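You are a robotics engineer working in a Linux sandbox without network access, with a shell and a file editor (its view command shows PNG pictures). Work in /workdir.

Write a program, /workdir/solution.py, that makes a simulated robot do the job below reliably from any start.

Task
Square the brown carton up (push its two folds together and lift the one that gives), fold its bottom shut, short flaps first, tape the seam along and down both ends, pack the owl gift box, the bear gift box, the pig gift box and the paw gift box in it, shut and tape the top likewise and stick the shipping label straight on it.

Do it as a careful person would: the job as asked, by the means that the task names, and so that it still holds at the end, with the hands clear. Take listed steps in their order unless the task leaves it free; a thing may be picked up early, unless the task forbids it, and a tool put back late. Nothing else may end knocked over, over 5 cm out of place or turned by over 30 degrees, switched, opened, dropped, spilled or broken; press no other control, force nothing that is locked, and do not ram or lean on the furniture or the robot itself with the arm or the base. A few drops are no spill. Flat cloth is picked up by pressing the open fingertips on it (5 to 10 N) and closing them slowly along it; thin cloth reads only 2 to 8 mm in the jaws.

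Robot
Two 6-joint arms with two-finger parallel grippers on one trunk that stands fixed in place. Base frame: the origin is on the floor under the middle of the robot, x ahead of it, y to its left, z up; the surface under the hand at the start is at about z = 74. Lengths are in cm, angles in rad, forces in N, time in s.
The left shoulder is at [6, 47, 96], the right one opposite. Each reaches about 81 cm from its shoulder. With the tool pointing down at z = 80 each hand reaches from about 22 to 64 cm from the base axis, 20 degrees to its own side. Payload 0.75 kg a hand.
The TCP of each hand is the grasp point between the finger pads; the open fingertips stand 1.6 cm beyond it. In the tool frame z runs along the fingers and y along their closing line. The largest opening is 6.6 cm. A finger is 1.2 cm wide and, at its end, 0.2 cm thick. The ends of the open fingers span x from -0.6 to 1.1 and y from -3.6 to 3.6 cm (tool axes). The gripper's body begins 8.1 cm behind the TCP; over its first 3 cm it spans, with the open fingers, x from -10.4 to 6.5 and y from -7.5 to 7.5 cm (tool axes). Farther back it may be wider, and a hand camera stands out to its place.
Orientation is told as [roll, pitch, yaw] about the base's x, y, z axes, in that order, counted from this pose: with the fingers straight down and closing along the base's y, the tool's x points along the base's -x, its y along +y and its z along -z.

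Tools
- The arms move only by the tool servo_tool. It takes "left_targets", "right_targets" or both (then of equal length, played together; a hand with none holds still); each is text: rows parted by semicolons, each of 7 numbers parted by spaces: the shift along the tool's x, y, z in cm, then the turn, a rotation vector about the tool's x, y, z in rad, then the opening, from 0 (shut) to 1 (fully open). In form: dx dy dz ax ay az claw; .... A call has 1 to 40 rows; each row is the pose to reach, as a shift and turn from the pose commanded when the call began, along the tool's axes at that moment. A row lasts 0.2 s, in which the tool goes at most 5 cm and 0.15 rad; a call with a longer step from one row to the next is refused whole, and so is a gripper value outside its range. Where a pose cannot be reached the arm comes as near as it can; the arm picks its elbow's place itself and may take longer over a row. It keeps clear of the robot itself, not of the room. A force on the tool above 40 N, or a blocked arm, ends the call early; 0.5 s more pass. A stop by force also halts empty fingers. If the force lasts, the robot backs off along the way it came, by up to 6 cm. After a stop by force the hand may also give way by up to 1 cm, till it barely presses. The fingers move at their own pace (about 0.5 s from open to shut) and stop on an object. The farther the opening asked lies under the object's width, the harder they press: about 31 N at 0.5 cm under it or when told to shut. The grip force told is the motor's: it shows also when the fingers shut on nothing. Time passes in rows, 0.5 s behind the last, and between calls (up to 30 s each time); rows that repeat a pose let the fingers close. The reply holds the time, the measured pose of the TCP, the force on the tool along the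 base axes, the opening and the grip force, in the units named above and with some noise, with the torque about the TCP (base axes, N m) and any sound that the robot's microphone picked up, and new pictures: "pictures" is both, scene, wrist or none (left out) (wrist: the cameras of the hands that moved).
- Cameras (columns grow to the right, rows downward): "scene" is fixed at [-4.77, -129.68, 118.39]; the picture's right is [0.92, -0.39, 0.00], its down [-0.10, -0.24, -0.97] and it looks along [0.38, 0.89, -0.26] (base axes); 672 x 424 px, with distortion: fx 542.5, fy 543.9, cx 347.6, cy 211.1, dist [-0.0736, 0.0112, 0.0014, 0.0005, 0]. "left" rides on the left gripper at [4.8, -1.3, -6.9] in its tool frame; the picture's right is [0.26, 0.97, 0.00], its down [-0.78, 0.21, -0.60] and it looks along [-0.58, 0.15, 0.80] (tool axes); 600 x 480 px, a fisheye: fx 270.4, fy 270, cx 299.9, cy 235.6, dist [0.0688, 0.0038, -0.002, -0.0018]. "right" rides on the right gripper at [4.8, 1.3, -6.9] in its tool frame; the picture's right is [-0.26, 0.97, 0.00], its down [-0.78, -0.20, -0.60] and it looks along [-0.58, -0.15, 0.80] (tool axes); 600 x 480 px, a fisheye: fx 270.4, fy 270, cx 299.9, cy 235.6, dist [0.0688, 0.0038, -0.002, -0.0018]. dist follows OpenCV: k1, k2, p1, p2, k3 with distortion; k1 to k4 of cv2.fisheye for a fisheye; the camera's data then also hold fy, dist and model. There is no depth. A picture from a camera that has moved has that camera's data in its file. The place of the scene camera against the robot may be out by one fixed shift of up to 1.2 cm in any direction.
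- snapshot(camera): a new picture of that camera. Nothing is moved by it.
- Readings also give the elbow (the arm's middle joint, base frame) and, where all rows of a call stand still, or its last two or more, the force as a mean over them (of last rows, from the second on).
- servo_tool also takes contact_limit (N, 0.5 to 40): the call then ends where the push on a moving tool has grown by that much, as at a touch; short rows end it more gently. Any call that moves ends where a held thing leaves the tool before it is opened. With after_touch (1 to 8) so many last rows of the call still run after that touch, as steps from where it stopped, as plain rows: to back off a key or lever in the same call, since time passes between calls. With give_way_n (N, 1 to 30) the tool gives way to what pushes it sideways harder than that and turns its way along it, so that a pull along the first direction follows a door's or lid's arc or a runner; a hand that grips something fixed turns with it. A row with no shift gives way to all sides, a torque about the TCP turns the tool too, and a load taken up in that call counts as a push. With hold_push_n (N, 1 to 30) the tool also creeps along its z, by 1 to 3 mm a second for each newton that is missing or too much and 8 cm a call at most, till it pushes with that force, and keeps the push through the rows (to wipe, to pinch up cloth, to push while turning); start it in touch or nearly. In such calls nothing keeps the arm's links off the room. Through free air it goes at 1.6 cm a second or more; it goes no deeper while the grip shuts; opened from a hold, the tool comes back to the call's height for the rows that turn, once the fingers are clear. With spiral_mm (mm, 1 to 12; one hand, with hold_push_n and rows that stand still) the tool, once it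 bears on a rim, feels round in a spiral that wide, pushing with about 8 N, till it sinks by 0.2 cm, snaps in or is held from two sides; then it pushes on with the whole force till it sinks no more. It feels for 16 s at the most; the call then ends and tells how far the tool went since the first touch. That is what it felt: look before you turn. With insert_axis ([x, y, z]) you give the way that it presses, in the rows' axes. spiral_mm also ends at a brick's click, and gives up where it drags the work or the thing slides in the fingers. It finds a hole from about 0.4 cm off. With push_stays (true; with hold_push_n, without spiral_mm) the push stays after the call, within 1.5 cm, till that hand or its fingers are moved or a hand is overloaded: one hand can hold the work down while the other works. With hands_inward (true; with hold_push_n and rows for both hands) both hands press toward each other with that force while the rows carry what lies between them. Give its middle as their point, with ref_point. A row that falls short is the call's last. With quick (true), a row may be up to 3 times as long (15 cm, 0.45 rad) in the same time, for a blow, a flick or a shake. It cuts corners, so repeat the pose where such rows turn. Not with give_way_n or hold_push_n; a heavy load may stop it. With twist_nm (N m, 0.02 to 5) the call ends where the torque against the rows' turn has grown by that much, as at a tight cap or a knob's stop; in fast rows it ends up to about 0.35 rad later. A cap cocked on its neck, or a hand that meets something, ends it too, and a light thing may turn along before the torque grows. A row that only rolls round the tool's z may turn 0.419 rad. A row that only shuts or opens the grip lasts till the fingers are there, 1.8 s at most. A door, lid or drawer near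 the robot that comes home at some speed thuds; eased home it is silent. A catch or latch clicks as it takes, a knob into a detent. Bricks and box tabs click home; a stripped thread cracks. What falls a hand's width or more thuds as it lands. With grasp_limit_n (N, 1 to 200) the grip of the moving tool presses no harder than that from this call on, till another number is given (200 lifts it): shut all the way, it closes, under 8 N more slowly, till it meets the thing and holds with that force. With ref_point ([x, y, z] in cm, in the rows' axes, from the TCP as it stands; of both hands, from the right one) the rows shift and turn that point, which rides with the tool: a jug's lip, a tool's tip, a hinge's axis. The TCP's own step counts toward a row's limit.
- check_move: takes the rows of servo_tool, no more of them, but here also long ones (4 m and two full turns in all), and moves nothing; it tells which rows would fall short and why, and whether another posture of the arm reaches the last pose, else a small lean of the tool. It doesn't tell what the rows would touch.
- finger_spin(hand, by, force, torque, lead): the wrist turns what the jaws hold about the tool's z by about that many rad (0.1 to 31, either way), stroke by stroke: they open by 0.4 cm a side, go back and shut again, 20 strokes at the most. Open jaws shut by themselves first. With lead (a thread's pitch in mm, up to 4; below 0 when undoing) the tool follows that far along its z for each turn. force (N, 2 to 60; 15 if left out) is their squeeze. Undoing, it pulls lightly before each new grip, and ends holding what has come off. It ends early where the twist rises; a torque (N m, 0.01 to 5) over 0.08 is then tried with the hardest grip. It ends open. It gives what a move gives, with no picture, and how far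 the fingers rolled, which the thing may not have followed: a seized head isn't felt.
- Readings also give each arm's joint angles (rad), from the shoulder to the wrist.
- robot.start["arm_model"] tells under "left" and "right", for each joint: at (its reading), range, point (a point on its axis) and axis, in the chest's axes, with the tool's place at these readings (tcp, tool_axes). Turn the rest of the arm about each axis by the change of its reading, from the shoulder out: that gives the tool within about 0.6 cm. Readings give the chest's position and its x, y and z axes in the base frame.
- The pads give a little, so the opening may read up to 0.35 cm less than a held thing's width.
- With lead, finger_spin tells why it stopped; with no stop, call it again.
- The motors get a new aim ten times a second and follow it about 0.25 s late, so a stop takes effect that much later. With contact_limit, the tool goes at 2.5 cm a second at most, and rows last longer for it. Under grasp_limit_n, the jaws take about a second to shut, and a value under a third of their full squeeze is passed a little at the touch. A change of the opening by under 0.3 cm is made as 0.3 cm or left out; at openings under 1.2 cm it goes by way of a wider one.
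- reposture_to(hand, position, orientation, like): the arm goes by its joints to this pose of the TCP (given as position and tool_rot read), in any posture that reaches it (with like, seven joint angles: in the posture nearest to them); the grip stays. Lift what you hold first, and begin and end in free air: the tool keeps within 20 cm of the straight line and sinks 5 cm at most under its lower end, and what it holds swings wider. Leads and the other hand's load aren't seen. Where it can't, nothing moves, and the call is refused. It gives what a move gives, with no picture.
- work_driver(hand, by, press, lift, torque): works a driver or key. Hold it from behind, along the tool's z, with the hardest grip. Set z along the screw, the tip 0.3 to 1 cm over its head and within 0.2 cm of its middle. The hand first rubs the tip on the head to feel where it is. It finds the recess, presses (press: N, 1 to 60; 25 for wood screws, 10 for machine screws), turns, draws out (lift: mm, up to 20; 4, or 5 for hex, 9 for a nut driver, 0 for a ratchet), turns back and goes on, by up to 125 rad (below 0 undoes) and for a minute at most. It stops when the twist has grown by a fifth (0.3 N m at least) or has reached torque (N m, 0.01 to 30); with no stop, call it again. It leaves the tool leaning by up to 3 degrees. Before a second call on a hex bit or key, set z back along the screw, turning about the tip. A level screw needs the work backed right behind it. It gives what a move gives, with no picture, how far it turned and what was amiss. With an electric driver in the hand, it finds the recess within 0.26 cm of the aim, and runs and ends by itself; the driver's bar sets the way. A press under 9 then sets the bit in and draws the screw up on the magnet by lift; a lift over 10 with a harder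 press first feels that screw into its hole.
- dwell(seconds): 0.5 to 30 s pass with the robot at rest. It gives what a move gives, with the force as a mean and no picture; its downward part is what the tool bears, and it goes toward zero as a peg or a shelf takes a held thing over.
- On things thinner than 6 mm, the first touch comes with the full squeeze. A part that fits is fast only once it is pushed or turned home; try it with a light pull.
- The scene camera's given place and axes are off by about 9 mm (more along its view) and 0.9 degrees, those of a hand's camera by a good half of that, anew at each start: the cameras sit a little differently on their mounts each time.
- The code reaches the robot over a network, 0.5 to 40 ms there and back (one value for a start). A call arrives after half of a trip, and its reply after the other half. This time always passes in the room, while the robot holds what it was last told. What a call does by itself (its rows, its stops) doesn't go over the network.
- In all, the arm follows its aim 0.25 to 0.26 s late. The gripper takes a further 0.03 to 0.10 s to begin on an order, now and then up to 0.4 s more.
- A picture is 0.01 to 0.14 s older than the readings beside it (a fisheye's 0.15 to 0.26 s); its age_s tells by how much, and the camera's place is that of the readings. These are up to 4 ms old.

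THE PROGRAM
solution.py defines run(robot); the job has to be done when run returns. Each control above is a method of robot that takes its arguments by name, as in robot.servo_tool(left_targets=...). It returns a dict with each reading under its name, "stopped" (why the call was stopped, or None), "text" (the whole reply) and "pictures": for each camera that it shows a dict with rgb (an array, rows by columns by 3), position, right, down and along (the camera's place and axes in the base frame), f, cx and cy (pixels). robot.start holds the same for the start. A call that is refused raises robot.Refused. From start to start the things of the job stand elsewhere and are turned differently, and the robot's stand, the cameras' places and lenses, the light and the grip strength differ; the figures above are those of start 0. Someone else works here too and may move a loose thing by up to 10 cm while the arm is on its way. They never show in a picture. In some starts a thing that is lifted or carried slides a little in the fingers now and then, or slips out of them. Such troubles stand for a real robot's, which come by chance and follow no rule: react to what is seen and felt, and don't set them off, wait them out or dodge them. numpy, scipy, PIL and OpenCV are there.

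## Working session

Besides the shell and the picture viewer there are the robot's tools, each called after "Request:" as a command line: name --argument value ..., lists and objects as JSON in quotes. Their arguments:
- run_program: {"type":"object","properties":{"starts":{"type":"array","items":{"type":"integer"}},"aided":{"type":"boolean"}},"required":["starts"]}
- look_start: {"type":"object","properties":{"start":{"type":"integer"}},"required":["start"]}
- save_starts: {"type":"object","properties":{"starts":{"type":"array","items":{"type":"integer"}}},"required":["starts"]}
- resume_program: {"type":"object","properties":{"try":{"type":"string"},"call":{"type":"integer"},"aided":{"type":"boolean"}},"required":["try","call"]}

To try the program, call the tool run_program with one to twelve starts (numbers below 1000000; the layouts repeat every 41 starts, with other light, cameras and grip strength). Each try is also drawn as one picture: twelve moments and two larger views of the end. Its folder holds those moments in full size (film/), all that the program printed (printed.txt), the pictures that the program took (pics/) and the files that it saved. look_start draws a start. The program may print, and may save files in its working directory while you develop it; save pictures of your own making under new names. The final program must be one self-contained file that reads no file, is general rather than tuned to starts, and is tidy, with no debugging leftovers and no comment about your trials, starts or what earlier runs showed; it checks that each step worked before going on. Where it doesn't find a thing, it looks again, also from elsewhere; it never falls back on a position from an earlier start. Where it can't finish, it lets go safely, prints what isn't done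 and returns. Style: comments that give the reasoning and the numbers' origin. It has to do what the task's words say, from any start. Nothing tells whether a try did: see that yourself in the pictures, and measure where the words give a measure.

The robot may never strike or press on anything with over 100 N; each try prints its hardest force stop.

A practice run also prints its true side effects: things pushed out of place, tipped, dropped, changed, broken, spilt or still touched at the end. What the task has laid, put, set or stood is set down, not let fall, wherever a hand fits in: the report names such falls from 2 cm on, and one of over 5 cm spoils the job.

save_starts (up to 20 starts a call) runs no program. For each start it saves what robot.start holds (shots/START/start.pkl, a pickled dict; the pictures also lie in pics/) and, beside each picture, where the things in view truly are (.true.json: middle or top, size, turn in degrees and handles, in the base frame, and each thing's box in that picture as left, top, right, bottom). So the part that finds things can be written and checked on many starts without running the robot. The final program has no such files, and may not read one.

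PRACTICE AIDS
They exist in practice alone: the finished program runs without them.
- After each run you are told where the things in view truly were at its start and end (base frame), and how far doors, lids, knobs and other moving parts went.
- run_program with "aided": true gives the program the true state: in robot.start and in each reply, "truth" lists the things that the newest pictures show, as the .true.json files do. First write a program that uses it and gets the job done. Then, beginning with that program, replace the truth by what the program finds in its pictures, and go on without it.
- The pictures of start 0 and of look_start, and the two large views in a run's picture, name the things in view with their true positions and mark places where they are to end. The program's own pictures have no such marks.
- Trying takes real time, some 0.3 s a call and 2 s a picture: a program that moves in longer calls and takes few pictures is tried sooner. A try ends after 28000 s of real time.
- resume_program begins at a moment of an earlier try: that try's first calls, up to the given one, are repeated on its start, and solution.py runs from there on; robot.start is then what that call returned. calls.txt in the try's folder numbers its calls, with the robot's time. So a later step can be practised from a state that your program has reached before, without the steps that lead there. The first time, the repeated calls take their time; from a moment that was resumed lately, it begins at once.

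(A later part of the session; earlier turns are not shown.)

```bash
cd /workdir && wc -l p/* && cat p/40_rig*
```

```text
   147 p/10_geometry.py
   119 p/20_arm.py
   373 p/30_things.py
   266 p/40_rig.py
   136 p/50_view.py
    93 p/55_fit.py
   309 p/60_eyes.py
   565 p/70_plans.py
   565 p/80_job.py
  2573 total
# ==== Driving the arms ============================================================================
# The joints are springs with friction. Each is sent further than it is meant to go: by what its
# friction holds back, by what it sags, and by what a wanted push or a load bends it. The figures
# come from comparing commands with readings, in free air and pressing on the table.

FRICTION = vec(0.2, 0.63, 0.4, 0.3, 0.3, 0.3)
SAG = vec(0, 0.23, 0.11, 0, 0, 0)
STIFFNESS = vec(6000, 24000, 22000, 7800, 3700, 1040)  # N cm for each radian
JAW = 6.6
REST = {side: at(30, -38 * MIRROR[side], 106) @ pointing(20 * MIRROR[side], 0) for side in SIDES}

# A waypoint with the force that the hand is to exert there.
Push = namedtuple('Push', 'pose force')
# What a hand carries, in the hand's frame; `contact` is the point with which it pushes.
Load = namedtuple('Load', 'bulk grip weight balance contact', defaults=[NOTHING, None, 0.0, 0 * Z, 0 * Z])


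class Hand:
    """One hand: where it is meant to be (`aim`), was sent (`sent`) and is (`now`)."""

    def __init__(self, side, reply):
        self.side, self.load, self.faults = side, Load(), np.zeros(9)
        self.read(reply)
        self.claw = min(self.width / JAW, 1.0)
        self.halt()

    def read(self, reply):
        roll, pitch, turn = np.degrees(reply[self.side + '_tool_rot'])
        self.reading = at(*reply[self.side + '_position']) @ rz(turn) @ ry(pitch) @ rx(roll) @ DOWN @ TIP
        self.now = truly(self.side, self.reading, self.faults)
        self.width = reply[self.side + '_width']

    def correct(self, faults):
        self.faults = self.faults + faults
        now = truly(self.side, self.reading, self.faults)
        self.aim, self.now = now @ inv(self.now) @ self.aim, now

    def halt(self):
        self.aim, self.sent = self.now, self.reading
        self.force, self.drag = 0 * Z, SAG / FRICTION

    @property
    def miss(self):
        return place((self.now - self.aim) @ at(*self.load.contact))

    def hold(self, thing, grip):
        self.load = Load(moved(inv(grip), thing.bulk), grip, thing.WEIGHT,
                         *apply(inv(grip), [thing.BALANCE, thing.CONTACT]))

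    def trim(self, share):
        """Rows count from the robot's last command, which is never told. A hand that rests off
        its aim in free air shows that this lies elsewhere than thought."""
        self.sent = self.sent @ blend(at(), inv(self.aim) @ self.now, share)

    def bulk(self):
        return arm_bulk(self.side, posture(self.side, self.now)[0], self.claw, self.load.bulk)

    def commands(self, poses, forces):
        """What to send so that the hand passes through these poses with these forces."""
        joints = posture(self.side, at(*-self.faults[6:]) @ [self.aim, *poses])[0]
        drags = []
        for step in wrap(np.diff(joints, axis=0)):
            self.drag = np.clip(self.drag + step / 0.23, -1, 1)
            drags.append(self.drag)
        joints = joints[1:]
        points = [self.load.contact, self.load.balance]
        nudged = tip_at(self.side, joints[:, None] + np.degrees(1e-4) * np.eye(6))
        levers = (apply(nudged, points) - apply(tip_at(self.side, joints), points)[:, None]) / 1e-4
        torques = np.einsum('njk,nk->nj', levers[:, :, 0], forces)
        torques += levers[:, :, 1, 2] * self.load.weight
        joints = joints - self.faults[:6] + FRICTION * drags - SAG + np.degrees(torques / STIFFNESS)
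        return tip_at(self.side, np.clip(joints, JOINT_LOW, JOINT_HIGH))


class Rig:
    def __init__(self, robot, scene):
        self.robot, self.scene = robot, scene
        self.hands = {side: Hand(side, robot.start) for side in SIDES}
        self.left, self.right = self.hands.values()
        self.heard = ''
        self.random = np.random.default_rng(0)

    def take(self, reply):
        for hand in self.hands.values():
            hand.read(reply)
        self.heard += str(reply.get('heard', ''))
        return reply

    def wait(self, seconds):
        calls = int(np.ceil(seconds / 30))
        for _ in range(calls):
            self.take(self.robot.dwell(seconds=max(seconds / calls, 0.5)))

    def send(self, commands, **limits):
        """Plays poses row by row. Tells whether a touch that was asked for ended them early."""
        for first in range(0, len(next(iter(commands.values()))), 40):
            rows = {}
            for side, poses in commands.items():
                hand, poses = self.hands[side], poses[first:first + 40]
                steps = to_steps(TIP @ inv(hand.sent) @ poses @ inv(TIP))
                rows[side + '_targets'] = '; '.join(
                    ' '.join('%.4f' % v for v in (*s[:3], *np.radians(s[3:]), hand.claw))
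                    for s in steps)
                hand.sent = poses[-1]
            reply = self.take(self.robot.servo_tool(**rows, **limits))
            why = reply['stopped'] or next((key for key in reply if 'out of reach' in key), None)
            if why:
                touched = 'contact_limit' in limits and 'as much as was asked' in why
                for side in SIDES:
                    if side in commands or side + ' hand' in why:
                        self.hands[side].halt()
                expect(touched, why)
                return True
        return False

    def move(self, ways, speed=8.0, stay=0, **limits):
        """Takes the hands straight from waypoint to waypoint, in step with each other.

        `ways` gives each hand its poses or pushes. A row lasts 0.2 s; in it a hand turns at most
        6.5 degrees and its push changes by at most 1.5 N, which bends the arm by up to 1.3 cm.
        """
        keys = {side: [Push(self.hands[side].aim, self.hands[side].force)]
                + [key if isinstance(key, Push) else Push(key, 0 * Z) for key in way]
                for side, way in ways.items()}
        poses, forces = ({side: [] for side in ways} for _ in range(2))
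        for k in range(1, max(map(len, keys.values()))):
            legs = {side: (way[min(k, len(way)) - 1], way[min(k, len(way) - 1)])
                    for side, way in keys.items()}
            rows = max(max(*np.divide(apart(a.pose, b.pose), (0.2 * speed, min(0.7 * speed, 6.5))),
                           norm(b.force - a.force) / 1.5, 1) for a, b in legs.values())
            shares = np.linspace(0, 1, int(np.ceil(rows)) + 1)[1:]
            for side, (a, b) in legs.items():
                poses[side] += list(blend(a.pose, b.pose, shares))
                forces[side] += list(a.force + np.outer(shares, b.force - a.force))
        commands = {}
        for side in ways:
            hand = self.hands[side]
            commands[side] = hand.commands(poses[side] + poses[side][-1:] * stay,
                                           np.array(forces[side] + forces[side][-1:] * stay))
            hand.aim, hand.force = keys[side][-1]
        # A trim, or friction that changes sides, may make a step too long for one row.
        legs = {side: list(zip([self.hands[side].sent, *way], way)) for side, way in commands.items()}
        rows = np.max([[np.divide(apart(*leg), (4.5, 8)) for leg in way] for way in legs.values()], (0, 2))
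        return self.send({side: np.concatenate([blend(*leg, np.linspace(0, 1, int(n) + 2)[1:])
                                                for leg, n in zip(way, rows)])
                          for side, way in legs.items()}, **limits)

    def glide(self, ways, speed=8.0):
        """A move that ends in free air, where the hands can be trimmed."""
        self.move(ways, speed)
        for side in ways:
            hand = self.hands[side]
            if not near(hand.aim, hand.now, 1.5, 6):
                hand.trim(1)
                self.move({side: [hand.aim]})
            hand.trim(0.6)

    def grip(self, side, claw, force=200):
        """Opens or shuts the fingers and tells the width at which they stand."""
        hand = self.hands[side]
        hand.claw = claw
        self.move({side: [Push(hand.aim, hand.force)]}, stay=3 if force == 200 else 7,
                  grasp_limit_n=force)
        return hand.width

    def press(self, side, pose, force, within=2.0):
        """Presses on a surface that is thought to lie at `pose`, and tells where it does lie.

        The arm is a spring, so the force is right only once the aim is where the hand is held.
        """
        hand, along, found = self.hands[side], force / norm(force), pose
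        self.move({side: [Push(pose, hand.force if hand.force.any() else 0.3 * force), Push(pose, force)]}, 5)
        for _ in range(3):
            sunk = hand.miss @ along
            found = at(*sunk * along) @ found
            expect(apart(found, pose)[0] < within, f'the {side} hand met no surface where expected')
            self.move({side: [Push(found, force)]})
            if abs(hand.miss @ along) < 0.2:
                break
        return found

    def travel(self, side, goal, claw=None):
        """Takes a hand to a pose in free air, round whatever is in the way."""
        hand = self.hands[side]
        if claw is None or hand.load.grip is not None:
            claw = hand.claw
        route = self.route(hand, goal, max(claw, hand.claw))
        hand.claw, poses = claw, []
        for first, last in zip(route, route[1:]):
            probe = tip_at(side, np.linspace(first, last, 21))
            rows = 20 * np.max(np.transpose(apart(probe[:-1], probe[1:])) / (3.4, 6.3))
            poses += list(tip_at(side, np.linspace(first, last, int(rows) + 2)[1:]))
        self.glide({side: poses}, 18)

    def route(self, hand, goal, claw):
        """Postures between which the joints can run evenly with 3 cm to spare, or near the two
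        ends with as much as there is. Ways round are drawn at random, mostly with the arm raised."""
        side, load = hand.side, hand.load.bulk
        ends, span = posture(side, np.array([hand.aim, goal]))
        expect(joint_room(ends[1], span[1]) > -0.3, f'a pose is out of the {side} arm\'s reach')
        least_joint_room = min(*joint_room(ends, span), 3) - 0.5
        blocks, beside = self.scene.blocks(), self.hands[OTHER[side]].bulk()
        end_bulk = arm_bulk(side, ends, claw, load)

        def gaps(bulk):
            return np.concatenate([self.scene.gaps(bulk, blocks, bare=-1), gap_to_itself(bulk, load)[..., None] + 2,
                                   gap_between(bulk, beside)[..., None] - 1], -1)

        def spare_at(joints):
            bulk, needed = arm_bulk(side, joints, claw, load), 3.0
            for end in end_bulk:
                gone = norm(bulk[..., :3] - end[:, :3]).max(-1, keepdims=True)
                needed = np.minimum(needed, gaps(end) + 0.15 * gone - 0.7)
            outward = apply(rz(-MIRROR[side] * joints[..., 0]) @ at(*-SHOULDER[side]) @ links(side, joints)[2], [0 * Z])
            return np.minimum(gaps(bulk) - needed, outward[..., 0] - 6).min(-1)

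        def spare(routes, samples):
            return spare_at(np.linspace(routes[:, :-1], routes[:, 1:], samples)).min((0, 2))

        def low_route():
            """The even way, with each pose raised or lowered till it just clears what is below."""
            heights, k = np.arange(24, -41, -2), np.arange(24)
            joints, span = posture(side, at(z=heights) @ tip_at(side, np.linspace(*ends, len(k)))[:, None])
            barred = np.where(joint_room(joints, span) > least_joint_room, spare_at(joints) < 0.5, heights < 0)
            floor = np.where(barred, heights + 2, heights[-1]).max(1).clip(max=heights[0])
            floor[[0, -1]] = 0
            smoothed = (floor - 4 * np.abs(k - k[:, None])).max(1)
            return np.vstack([ends[:1], joints[k, (heights[0] - smoothed) // 2], ends[1:]])

        # A load is carried low, so that it doesn't fall far if it slips.
        for route in [low_route(), ends] if hand.load.weight else [ends]:
            if spare(route[None], 120 // len(route))[0] >= 0:
                return route
        nearest, most = None, -np.inf
        for spread in np.linspace(0.5, 2, 10):
            shares = np.sort(np.clip(self.random.uniform(-0.4, 1.4, (30, 2, 6)), 0, 1), 1)
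            vias = ends[0] + shares * (ends[1] - ends[0])
            vias += spread * self.random.normal((0, -14, -6, 0, 0, 0), (6, 12, 14, 8, 12, 8), vias.shape)
            routes = np.insert(np.clip(vias, JOINT_LOW + 6, JOINT_HIGH - 6), [0, 2], ends, axis=1)
            lengths = norm(np.diff(routes, axis=1) * (2, 2, 1.5, 1, 1, 0.7)).sum(1)
            rough = spare(routes, 8)
            for i in np.argsort(lengths - 1000 * np.minimum(rough, 0))[:3]:
                fine = spare(routes[[i]], 40)[0]
                if fine >= 0:
                    return routes[i]
                if fine > most:
                    nearest, most = routes[i], fine
        expect(most > -1.5, f'the {side} hand finds no free way')
        return nearest

    def back_off(self, side):
        """Out of whatever a hand was doing: back along its fingers, and up."""
        hand = self.hands[side]
        if hand.now[2, 3] < TABLE + 28:
            back = hand.now @ at(z=-5)
            self.move({side: [hand.now, back, at(z=8) @ back]}, 5)

    def rests(self, side):
        return near(self.hands[side].aim, REST[side], 3, 10)

    def rest(self, *sides):
        for side in sides:
            if not self.rests(side):
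                self.travel(side, REST[side], 1.0)
```

```bash
cd /workdir && cat p/80_job*
```

```text
# ==== The job =====================================================================================

GIFT_SQUEEZE = 10  # holds a gift box, and doesn't dent it
DRAG = -9 * Z  # more than the joints' friction can take away
PAT = -6 * Z  # sticks the label, and hardly bends the flap under it
HOLD_DOWN = -18 * Z  # flattens both long flaps, and keeps the carton from sliding under the gun


# What a hand holds, how wide the fingers stand on it, and how it is put down safely.
Held = namedtuple('Held', 'name thing width put_down')


class Job:
    def __init__(self, robot):
        self.scene = Scene()
        self.things, self.rig = self.scene.things, Rig(robot, self.scene)
        self.eyes = Eyes(self.rig)
        self.folding = self.taping = self.packing = self.packer = self.needed = self.gun_home = None
        self.higher = 0.06  # the fingertips come to rest that much too low
        self.unsure = ()  # flaps that may stand anyhow if the step breaks off
        self.held, self.troubles = {}, (Trouble, robot.Refused)

    @property
    def carton(self):
        return self.things['carton']

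    @carton.setter
    def carton(self, carton):
        self.things['carton'] = carton

    def reach(self, name, plans, *claws, alone=True):
        """Takes the hands to the starts of their plans and looks again from there, since a thing
        may be moved while they are on their way. Returns the plans, put right by that look, or
        none if it was."""
        expect(least_room(plans) > -1.5, f'there is no room for the hands at the {name}')
        before, sides = self.things[name].pose, [plan.side for plan in plans]
        self.rig.rest(*(side for side in SIDES if alone and side not in sides))
        for plan, claw in sorted(zip(plans, claws), key=lambda pair: self.rig.rests(pair[0].side)):
            self.rig.travel(plan.side, plan.path[0], claw)
        if not self.eyes.glance(name, *sides, 'scene'):
            self.eyes.find(name, sides[0])
        elif near(before, self.things[name].pose, 1.5, 6):
            return [plan._replace(path=self.things[name].pose @ inv(before) @ plan.path) for plan in plans]
        return []

    def approach(self, name, planner, *claws, alone=True):
        """Plans and reaches until the thing is found where it was planned for."""
        for _ in range(3):
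            plans = planner(self.things[name])
            if plans := self.reach(name, [plans] if isinstance(plans, Plan) else plans, *claws, alone=alone):
                return plans
        raise Trouble(f'the {name} is not where it seemed to be')

    def carry(self, side, name, put_down):
        hand, thing = self.rig.hands[side], self.things.pop(name)
        hand.hold(thing, inv(thing.pose) @ hand.now)
        self.held[side] = Held(name, thing, hand.width, partial(put_down, side))

    def see_load(self, side, *cameras):
        name, thing, width, _ = self.held[side]
        grip = self.eyes.grip_on(side, name, thing, side, *cameras)
        expect(self.rig.hands[side].width > width / 2, f'the {name} has slipped out')
        return grip

    def release(self, side, claw, thing=None):
        hand, held = self.rig.hands[side], self.held.pop(side)
        self.things[held.name] = thing or held.thing.but(pose=hand.now @ inv(hand.load.grip))
        hand.load = Load()
        self.rig.grip(side, claw)

    def lower(self, side):
        """Sets the load down on the table under the hand."""
        hand = self.rig.hands[side]
        bulk = moved(hand.now, hand.load.bulk)
        self.rig.move({side: [at(z=TABLE - (bulk[:, 2] - 0.6 * bulk[:, 3]).min()) @ hand.now]}, 5)
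        self.release(side, 0.6)
        self.rig.back_off(side)

    # ---- Making room

    def lay_out(self):
        """Chooses where each step is done as if the gift boxes weren't there."""
        clear = self.scene.without(*GIFT_SIZES)
        self.taping, plans = choose_taping_spot(clear)
        self.folding, folding = choose_folding_spot(clear, self.taping)
        squaring, opening = choose_squaring_spot(clear, self.carton, self.folding)
        for self.packer in SIDES:  # the left hand is nearer to the boxes, the right one to the carton
            self.packing, packing = choose_packing_spot(clear, self.taping, self.packer)
            if least_room(packing[:len(GIFT_SIZES)]) > 0.3:
                break
        cartons = (self.taping, self.folding, self.packing.but(pose=self.packing.pose @ at(2)), self.packing,
                   Flat(squaring.pose @ at(0, 7)))
        bulk = np.vstack([plan.swept.reshape(-1, 5) for plan in plans + folding + opening + packing]
                         + [moved(carton.pose, carton.bulk) for carton in cartons])
        self.needed = bulk[bulk[:, 2] - bulk[:, 3] < TABLE + 7]

    def in_the_way(self, name):
        gift = self.things[name]
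        later = self.scene.without(carton=self.packing)
        return (gap_between(moved(gift.pose, gift.bulk), self.needed) < 2
                or plan_take_gift(later, name, self.packer).cost > 1.5)

    def make_room(self):
        """A box that the packing hand can't take is first passed to it by the other one."""
        ways = list(itertools.product(SLOTS, SIDES))
        while ways := [way for way in ways if self.in_the_way(way[0])]:
            name, side = min(ways, key=lambda way: (
                plan_take_gift(self.scene, *way).cost + 3 * (way[1] != self.packer)))
            self.take_gift(name, side)
            self.park_gift(side)
            ways = [way for way in ways if way not in ((name, side), (name, OTHER[self.packer]))]

    def take_gift(self, name, side, carton=None):
        rig, hand = self.rig, self.rig.hands[side]
        plan, = self.approach(name, lambda _: plan_take_gift(self.scene, name, side, carton), 1.0)
        before = self.things[name].pose
        rig.glide({side: plan.path[1:2]})
        expect(self.eyes.glance(name, side) and near(before, self.things[name].pose, 1.5, 10),
               f'the {name} box is not under the hand')
        goal = self.things[name].pose @ inv(before) @ plan.path[2]
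        rig.move({side: [goal @ at(z=-4), goal]}, 4, contact_limit=12)
        expect(hand.miss[2] < self.things[name].half[2] - 0.5, f'a finger met the {name} box')
        expect(4.3 < rig.grip(side, 0, GIFT_SQUEEZE) < 5.9, f'the {name} box is not in the fingers')
        self.carry(side, name, self.park_gift)
        rig.move({side: plan_lift(self.scene, hand).path})

    def park_gift(self, side):
        rig, gift = self.rig, self.held[side].thing
        scene = self.scene.without(later=self.packing) if side == self.packer else self.scene
        plan = plan_park_gift(scene, gift, side, rig.hands[side].load.grip, self.needed, self.packer)
        spot = plan.path[-1] @ inv(rig.hands[side].load.grip)
        rig.travel(side, plan.path[0])
        grip = self.see_load(side)
        rig.move({side: at(z=vec(2, -0.2)) @ spot @ grip}, 5)
        self.release(side, 1.0, gift.but(pose=spot))
        rig.glide({side: [spot @ grip @ at(z=-8)]})

    # ---- Squaring up

    def drag(self, chooser):
        """The carton doesn't follow exactly, so its goal is chosen anew after each stroke."""
        rig, claw = self.rig, float(isinstance(self.carton, Carton))

        def stroke(side, path, *_):
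            sunk = rig.press(side, path[1], DRAG) @ inv(path[1])
            way = place(path[-2]) - place(path[1])
            pull = DRAG + 0.4 * norm(DRAG) * way / max(norm(way), 4)  # against the table's friction
            return side, [*(Push(sunk @ pose, pull) for pose in path[1:-1]), Push(sunk @ path[-2], DRAG), *path[-2:]]

        for _ in range(6):
            strokes = plan_drag(self.scene, self.carton, chooser()[0])
            if not strokes:
                return
            if plans := self.reach('carton', strokes[0], claw, claw):
                rig.move(dict(itertools.starmap(stroke, plans)), 5)
                self.carton = self.carton.but(pose=plans[0].path[-1] @ inv(plans[0].path[0]) @ self.carton.pose)
                self.eyes.find('carton', RIGHT, 30, 80)

    def touch_table(self, side, pose):
        """How much higher than thought the fingertips meet the table, starting from this pose."""
        self.rig.glide({side: [at(z=1.5) @ pose]}, 5)
        expect(self.rig.move({side: [at(z=-2.5) @ pose]}, 2, contact_limit=5), 'the table is not felt')
        return self.rig.hands[side].now[2, 3] - pose[2, 3]

    def raise_walls(self):
        """The left fingertips stand on the table as a stop. The right ones push the other fold
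        toward them and lift it, then lead it round, pressing toward its crease to stay on it.

        The push opens the carton only if it meets the fold within about 0.15 cm of its middle. The
        way in which a try fails tells whether the next must be higher or lower. A fold that has
        risen already can't be met so exactly, and is caught between half open fingers.
        """
        rig, fork = self.rig, isinstance(self.carton, Carton)
        left, right = self.approach('carton', lambda carton: plan_square(self.scene, *flattened(carton)), 0, 0.45 * fork)
        flat, risen = flattened(self.carton)
        turn = flat.pose[:3, :3]
        stop = at(z=self.touch_table(LEFT, left.path[1])) @ left.path[2]
        raised_by = at(*turn @ (0, 2, 0.5)) if fork else at(z=self.touch_table(RIGHT, right.path[1]) + self.higher)
        beside, fold = raised_by @ right.path[2:4]
        for _ in range(2):  # each time trims the hand to the height
            rig.glide({RIGHT: [at(z=1) @ beside, beside, blend(beside, fold, 0.4)]}, 4)
        rig.move({LEFT: [stop, Push(stop, -8 * Z)], RIGHT: [fold]}, 3)

        def spoke(angle):
            return turn @ (0, cos(angle), -sin(angle))

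        def pushes(angle, less=0):
            squeeze = np.interp(angle, (10, 30, 80, 110, OVERBEND), (hardest_squeeze(flat), 9, 7, 7, 3)) - less
            diagonal = WIDTH * spoke(angle) + LENGTH * spoke(0)
            force = squeeze * diagonal / norm(diagonal) + np.interp(angle, (10, 80), (0, 8)) * spoke(angle)
            return (Push(stop, -0.5 * squeeze * spoke(0) - 8 * Z),
                    Push(at(*2 * WIDTH * (spoke(risen) - spoke(angle))) @ fold, force))

        def squeeze_along(angles, less=0, stay=0):
            """Tells how far apart the folds are then."""
            angles = np.maximum(angles, risen)
            rig.move(dict(zip(SIDES, zip(*(pushes(angle, less) for angle in angles)))), 3, stay)
            if rig.right.miss @ spoke(angles[-1]) > 1.8:
                self.higher -= 0.15
                raise Trouble('the fingertips slipped over the fold')
            return apart(rig.left.now, rig.right.now)[0]

        # At 30 degrees the folds are 1.3 cm nearer to each other, unless the carton only tilts.
        shut = squeeze_along((risen, 5), stay=8) - 0.6
        if squeeze_along((14, 22, 30)) > shut and not fork:
            self.higher += 0.15
            squeeze_along((22, 14, 7, risen), 3)
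            raise Trouble('the carton does not open')
        squeeze_along(range(40, 81, 10))
        self.carton = raised(Flat(flat.pose @ at(0, 1)), 90)
        rig.move({LEFT: [stop, *left.path[3:]]})
        rig.move({RIGHT: [pushes(angle)[1] for angle in np.linspace(90, OVERBEND, 5)]}, 4)
        rig.wait(15)
        rig.move({RIGHT: [Push(pose, force * share) for share, (_, (pose, force)) in
                          zip((0.6, 0.4, 0.3, 0.2, 0), map(pushes, (125, 115, 105, 95, 85)))]}, 3)
        rig.glide({RIGHT: [at(*turn @ (0, -4, 4)) @ rig.right.aim]})

    def see_walls(self):
        """How far the short walls have risen."""
        flat, _ = flattened(self.carton)
        shapes = [flat, *(raised(flat, angle) for angle in (20, 40, 60, 80))]
        flat, risen = flattened(self.eyes.find('carton', RIGHT, 30, 60, shapes))
        if risen < 10:
            self.carton = flat
        return risen

    def square_up(self):
        for enough in (83, 83, 78, 78):  # folding the flaps draws the last few degrees straight
            if self.see_walls() > enough:
                return
            if isinstance(self.carton, Flat):
                self.drag(lambda: choose_squaring_spot(self.scene, self.carton, self.folding))
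            self.raise_walls()
        raise Trouble('the carton does not stay square')

    def stand_up(self):
        rig, goal = self.rig, self.carton.put_at(self.packing if self.carton.floored else self.folding)
        if self.carton.upright:
            return
        plan, = self.approach('carton', lambda tube: plan_stand(self.scene, tube, goal), 0.9)
        rig.move({RIGHT: plan.path[1:2]}, 5)
        self.pinch(RIGHT)
        rig.move({RIGHT: plan.path[2:-1]})
        self.release(RIGHT, 0.6, goal)
        rig.glide({RIGHT: plan.path[-1:]})

    def pinch(self, side):
        if not 0.1 < self.rig.grip(side, 0) < 0.7:
            self.rig.grip(side, 0.6)
            raise Trouble('the flap is not in the fingers')
        self.carry(side, 'carton', self.lower)

    # ---- Folding

    def slide(self, side, goal, leaving=None):
        """`leaving` is the way out for the other hand, if that is still at the carton."""
        rig, beside = self.rig, self.rig.hands[OTHER[side]].bulk() if leaving else NOTHING
        plan, = self.approach('carton', lambda carton: plan_slide(self.scene, carton, goal, side, beside),
                              0.6, alone=not leaving)
        rig.move({side: plan.path[1:2]}, 6)
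        self.pinch(side)
        if leaving:
            rig.glide(leaving)
        rig.move({side: plan.path[2:-1]}, 6)
        self.release(side, 0.6)
        rig.glide({side: plan.path[-1:]})

    def lead_to(self, goal, within=1.5):
        for _ in range(4):
            carton = self.eyes.find('carton', LEFT)
            goal = carton.put_at(goal)
            if near(carton.pose, goal.pose, within, 3.3 * within):
                return
            self.slide(RIGHT, goal)
        raise Trouble('the carton does not get to its place')

    def bend(self, pair, angle, seconds, rest):
        """Holds a pair of flaps at an angle until their creases have set, to come to `rest`."""
        plans = self.approach('carton', lambda carton: plan_bend(self.scene, carton, pair, angle), 0, 0)
        ways = {}
        for plan in plans:
            steps = np.diff(place(plan.path), axis=0)
            pushes = np.clip(1.35 * np.arange(-1, len(steps) - 1), 0, 4) / np.maximum(norm(steps), 0.1)
            ways[plan.side] = list(map(Push, plan.path[1:], steps * pushes[:, None]))
        self.unsure = pair
        self.rig.move(ways, 5)
        expect(all(norm(hand.miss) < 2 for hand in self.rig.hands.values()), 'a flap is jammed')
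        self.rig.wait(seconds)
        self.rig.glide({plan.side: plan.path[::-1] for plan in plans})
        before, self.carton = self.carton, self.carton.with_flaps(pair, rest)
        missed = [before, *(before.with_flaps([flap], rest) for flap in pair)] if angle > 0 else []
        self.eyes.find('carton', LEFT, or_else=missed)
        self.unsure = ()
        return self.carton.flaps[list(pair)].mean()

    def splay(self, pair, rest):
        if self.carton.flaps[list(pair)].max() > rest / 2:
            self.bend(pair, SPLAY[rest], 10, rest)

    def fold_short(self):
        """The long flaps jam on short ones that stand more than about 6 degrees open."""
        self.lead_to(self.folding)
        self.splay(LONG, EASED)
        for more in (0, 6, 12):
            if self.bend(SHORT, SHORT_FOLD + more, 25, 90) > 85:
                return
        raise Trouble('the short flaps spring open')

    def fold_long(self):
        self.lead_to(self.taping)
        expect(self.bend(LONG, LONG_FOLD, 20, 53) > 42, 'the long flaps spring open')

    # ---- Taping

    def right_gun(self):
        """A gun that has slipped out may lie anyhow."""
        rig = self.rig
        for _ in range(5):
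            gun = self.eyes.find('gun', RIGHT, 28, 80, self.things['gun'].fallen())
            if gun.upright and plan_take_gun(self.scene, gun).room > 0:
                return
            plan, = self.approach('gun', lambda gun: plan_right_gun(self.scene, gun, self.gun_home), 0.9)
            rig.move({RIGHT: plan.path[1:2]}, 6)
            if rig.grip(RIGHT, 0) > 1.4:
                rig.move({RIGHT: plan.path[2:-1]}, 6)
            rig.grip(RIGHT, 1.0)
            self.things['gun'] = Gun(rig.right.now @ inv(plan.path[1]) @ gun.pose).fallen()[0]
            rig.back_off(RIGHT)

    def take_gun(self):
        rig = self.rig
        if self.gun_home:
            self.right_gun()
        expect(self.eyes.find('gun', RIGHT, 24, 80).upright, 'the gun does not lie on its proper side')
        plan, = self.approach('gun', partial(plan_take_gun, self.scene), 0.8)
        rig.move({RIGHT: plan.path[1:]}, 6)
        expect(1.4 < rig.grip(RIGHT, 0) < 2.6, 'the handle is not in the fingers')
        self.gun_home = self.gun_home or self.things['gun']
        self.carry(RIGHT, 'gun', partial(self.put_gun_back, inv(self.things['gun'].pose) @ rig.right.now))
        rig.move({RIGHT: [at(z=8) @ rig.right.aim]})
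        rig.wait(2)

    def put_gun_back(self, first_grip, side):
        """Nose first; then the handle is lowered, and swivels back in the fingers."""
        def way(grip):
            share, nose = np.linspace(1, 0, 7), at(24.3, 0, -Gun.HEIGHT)
            swivel = max(to_steps(first_grip @ inv(grip))[4], 0)
            return self.gun_home.pose @ nose @ ry(share * swivel) @ inv(nose) @ blend(first_grip, grip, share)

        rig, hand = self.rig, self.rig.hands[side]
        rig.travel(side, at(z=5) @ way(hand.load.grip)[0])
        rig.move({side: way(self.see_load(side, 'scene'))}, 6)
        self.release(side, 0.8, self.gun_home)
        self.gun_home = None
        rig.glide({side: [at(z=13) @ hand.aim]})

    def return_gun(self):
        if self.gun_home and RIGHT not in self.held:
            self.take_gun()
        if self.gun_home:
            self.held[RIGHT].put_down()

    def tape(self):
        rig = self.rig
        self.take_gun()
        holds = plan_hold(self.scene, self.carton)
        rig.travel(LEFT, holds[0].path[0], 1.0)
        expect(self.eyes.glance('carton', LEFT, 'scene'), 'the carton is not seen')
        holds = plan_hold(self.scene, self.carton)
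        rig.move({LEFT: holds[0].path[:1]})
        rig.press(LEFT, holds[0].path[1], HOLD_DOWN, 1.2)
        self.carton, self.unsure = self.carton.with_flaps(range(4), 90), LONG
        self.eyes.glance('carton', LEFT, 'scene')
        frame = self.carton.pose
        rig.travel(RIGHT, frame @ gun_at(*TAPE_START[0, :3]) @ self.see_load(RIGHT, 'scene'))
        grip = self.see_load(RIGHT, 'scene')

        def roll(keys, speed=3):
            """The left hand pushes back, so that the carton doesn't slide."""
            along = np.outer(keys[:, 3], frame[:3, 0])
            rig.move({LEFT: [Push(rig.left.aim, HOLD_DOWN - 0.6 * force) for force in along],
                      RIGHT: list(map(Push, frame @ gun_at(*keys.T[:3]) @ grip, along + keys[:, 4:] * Z))}, speed)

        roll(TAPE_START, 4)
        roll(TAPE_UP)
        rig.move({LEFT: [rig.left.aim, at(z=5) @ rig.left.aim]})
        rig.left.claw = 0
        rig.move({LEFT: holds[1].path[:1]})
        rig.press(LEFT, holds[1].path[1], HOLD_DOWN)
        roll(TAPE_ON)
        rig.heard = ''
        for key in TAPE_CUT:
            if 'snap' not in rig.heard:
                roll(key[None], 4)
        roll(TAPE_OFF, 8)
        rig.glide({LEFT: [rig.left.aim, holds[1].path[0]]})
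        rig.rest(LEFT)
        self.unsure = ()
        self.attempt('put the gun back', self.return_gun)
        if not (self.eyes.sees_tape(RIGHT, -1) and self.eyes.sees_tape(LEFT, 1)):
            self.unsure = LONG
            raise Trouble('the tape has not stuck all along')

    # ---- Turning over and packing

    def turn_over(self):
        """A long flap that the carton stands on locks the short ones if it leans in by only 2
        degrees. So the left hand sways the carton on them while the right finger creeps in."""
        rig = self.rig
        if self.carton.floored:  # it slipped out on the way
            return self.stand_up()
        left, right = self.approach('carton', lambda carton: [
            plan_steady(self.scene, carton), plan_turn_over(self.scene, carton, self.packing)], 0, 0.45)
        along, across = self.carton.pose[:3, :2].T
        pinned = rig.press(LEFT, left.path[1], -12 * Z)
        rig.glide({RIGHT: right.path[1:2]})
        rig.move({LEFT: [Push(at(*y * across) @ pinned, -12 * Z) for y in (0, *(-0.6, 0.6) * 6, 0)],
                  RIGHT: [*blend(*right.path[1:3], np.linspace(0.15, 0.7, 13)), Push(right.path[2], 5 * along)]}, 1.3)
        self.pinch(RIGHT)
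        rig.move({RIGHT: right.path[2:3], LEFT: [pinned, left.path[0]]})
        rig.rest(LEFT)
        rig.move({RIGHT: right.path[3:-2]})
        self.release(RIGHT, 0.45, self.packing.with_flaps(SHORT + LONG, 0))
        # The inner finger is wedged between two flaps by now, and would take the carton along.
        self.slide(LEFT, self.packing, leaving={RIGHT: right.path[-2:]})

    def open_top(self):
        self.lead_to(self.packing)
        for pair in (LONG, SHORT):
            self.splay(pair, SPLAYED[pair[0]])

    def pack(self, name):
        rig, side, hand = self.rig, self.packer, self.rig.hands[self.packer]
        self.lead_to(self.packing, 3)
        self.take_gift(name, side, self.carton)
        for _ in range(2):
            rig.travel(side, plan_pack(self.scene, self.carton, name, side, hand.load.grip).path[0])
            self.see_load(side)
            # The box hides much of the carton, so this look only tells whether that was moved.
            before = self.carton
            if self.eyes.glance('carton', side, 'scene') and near(before.pose, self.carton.pose, 1.2, 5):
                self.carton = before
        plan = plan_pack(self.scene, self.carton, name, side, hand.load.grip)
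        expect(plan.room > -0.5, f'the hand does not get into the carton with the {name} box')
        rig.move({side: [*plan.path[:-1], at(z=-0.2) @ plan.path[-1]]}, 5)
        goal = self.carton.pose @ at(*slot(name)) @ rz(plan.choice.turn)
        self.release(side, min((hand.width + 1) / JAW, 1), self.held[side].thing.but(pose=goal))
        rig.glide({side: plan.path[-2::-1]}, 6)
        if not self.eyes.glance(name, side):
            self.eyes.find(name, side, 24, 85)
        expect(apart(self.things[name].pose, goal)[0] < 1.5, f'the {name} box is not in its place')
        del self.things[name]

    # ---- The label

    def take_label(self):
        """It is too thin to be felt in the fingers, so a look at the feeder has to tell."""
        rig = self.rig
        self.eyes.find('feeder', LEFT, 20)
        self.drag(lambda: choose_labelling_spot(self.scene, self.carton))
        plan, = self.approach('feeder', partial(plan_take_label, self.scene), 0.5)
        rig.glide({LEFT: plan.path[1:2]}, 6)
        rig.move({LEFT: plan.path[2:3]}, 3)
        rig.grip(LEFT, 0)
        rig.move({LEFT: plan.path[3:]}, 4)
        expect(not self.eyes.sees_paint('feeder', LEFT), 'the label has stayed on the feeder')
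        rig.left.hold(Label, label_grip(plan.choice))

    def lay_label(self):
        """The right fingertips pin the label down, since its glue clings to the left ones."""
        rig, eyes = self.rig, self.eyes
        plan = plan_lay_label(self.scene, self.carton, rig.left.load.grip)
        rig.travel(LEFT, plan.path[0])
        eyes.aim(RIGHT, Label(rig.left.now @ inv(rig.left.load.grip)).middle, 24, 70)
        grip = eyes.grip_on(LEFT, 'label', Label(None), RIGHT)
        eyes.glance('carton', RIGHT, 'scene')
        plan = plan_lay_label(self.scene, self.carton, grip)
        label = Label(label_spot(self.carton, plan.choice))
        rig.travel(LEFT, plan.path[0])
        rig.move({LEFT: plan.path[1:2]}, 3)
        pin = plan_pat(self.scene, label, [(0, 0)], plan.swept[1])
        rig.travel(RIGHT, pin.path[0], 0)
        rig.press(RIGHT, pin.path[1], PAT)
        self.things['label'], rig.left.load = label, Load()
        rig.grip(LEFT, 0.2)
        rig.glide({LEFT: plan.path[2:]}, 4)
        rig.glide({RIGHT: [rig.right.aim, pin.path[0]]})

    def pat_label(self):
        rig, spots = self.rig, lattice((-4.2, 0, 4.2), (-2.4, 2.4))
        plan, = self.approach('label', lambda label: plan_pat(self.scene, label, spots), 0)
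        sunk = rig.press(RIGHT, plan.path[1], PAT) @ inv(plan.path[1])
        pats = [key for spot in sunk @ plan.path[1:]
                for key in (at(z=1.5) @ spot, spot, Push(spot, PAT), spot, at(z=1.5) @ spot)]
        rig.glide({RIGHT: [*pats[3:], at(z=6) @ pats[-1]]}, 5)
        self.eyes.find('label', RIGHT, 24, 80)
        self.eyes.glance('carton', RIGHT, 'scene')
        lies = inv(self.carton.pose) @ self.things['label'].pose
        corners = np.abs(apply(lies, Label.outline[:, 0]))[:, :2]
        expect(abs(wrap(yaw(lies), 180)) < 8 and (corners < (LENGTH + BOARD, WIDTH + BOARD)).all(),
               'the label does not lie straight on the top')

    # ---- All of it

    def steps(self):
        def closing(end):
            return [(f'fold the short {end} flaps', self.fold_short),
                    (f'fold the long {end} flaps', self.fold_long), (f'tape the {end}', self.tape)]

        return [('find the things', self.eyes.survey), ('lay the work out', self.lay_out),
                ('make room', self.make_room), ('square the carton up', self.square_up),
                ('stand it up', self.stand_up), *closing('bottom'), ('turn it over', self.turn_over),
                ('open its top', self.open_top),
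                *((f'pack the {name} gift box', partial(self.pack, name)) for name in SLOTS),
                *closing('top'), ('take the label', self.take_label),
                ('lay the label on', self.lay_label), ('press the label down', self.pat_label),
                ('put the gun back', self.return_gun)]

    def let_go(self):
        """Takes the hands out of a step that went wrong, puts down what they hold, and looks at
        what the step may have left in disorder."""
        rig, fallen = self.rig, {}
        rig.wait(1.5)
        for side in (RIGHT, LEFT):
            held, hand = self.held.get(side), rig.hands[side]
            if held and hand.width < held.width / 2:
                shapes = held.thing.but(pose=hand.now @ inv(hand.load.grip)).fallen()
                fallen[held.name] = side, 34, 75, shapes[1:]
                self.release(side, 1.0, shapes[0])
            if side not in self.held or held.name != 'carton':
                with suppress(*self.troubles):
                    rig.back_off(side)
        for held in list(self.held.values()):
            held.put_down()
        for name, search in fallen.items():
            self.eyes.find(name, *search)
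        if self.unsure:
            self.eyes.find('carton', LEFT, or_else=[self.carton.with_flaps(self.unsure, angles)
                                                    for angles in lattice(*[(-40, -10, 20, 55, 90)] * 2)])
        self.unsure = ()

    def attempt(self, title, step):
        for _ in range(6):
            try:
                step()
                return True
            except self.troubles as trouble:
                print(f'Could not {title}: {trouble}')
            with suppress(*self.troubles):
                self.let_go()
            if self.held:
                break
        return False


def run(robot):
    job = Job(robot)
    steps = job.steps()
    while steps and job.attempt(*steps[0]):
        del steps[0]
    if not job.held:
        job.attempt('take the hands away', partial(job.rig.rest, *SIDES))
    print('Not done: ' + '; '.join(title for title, _ in steps) if steps else 'Done.')
```

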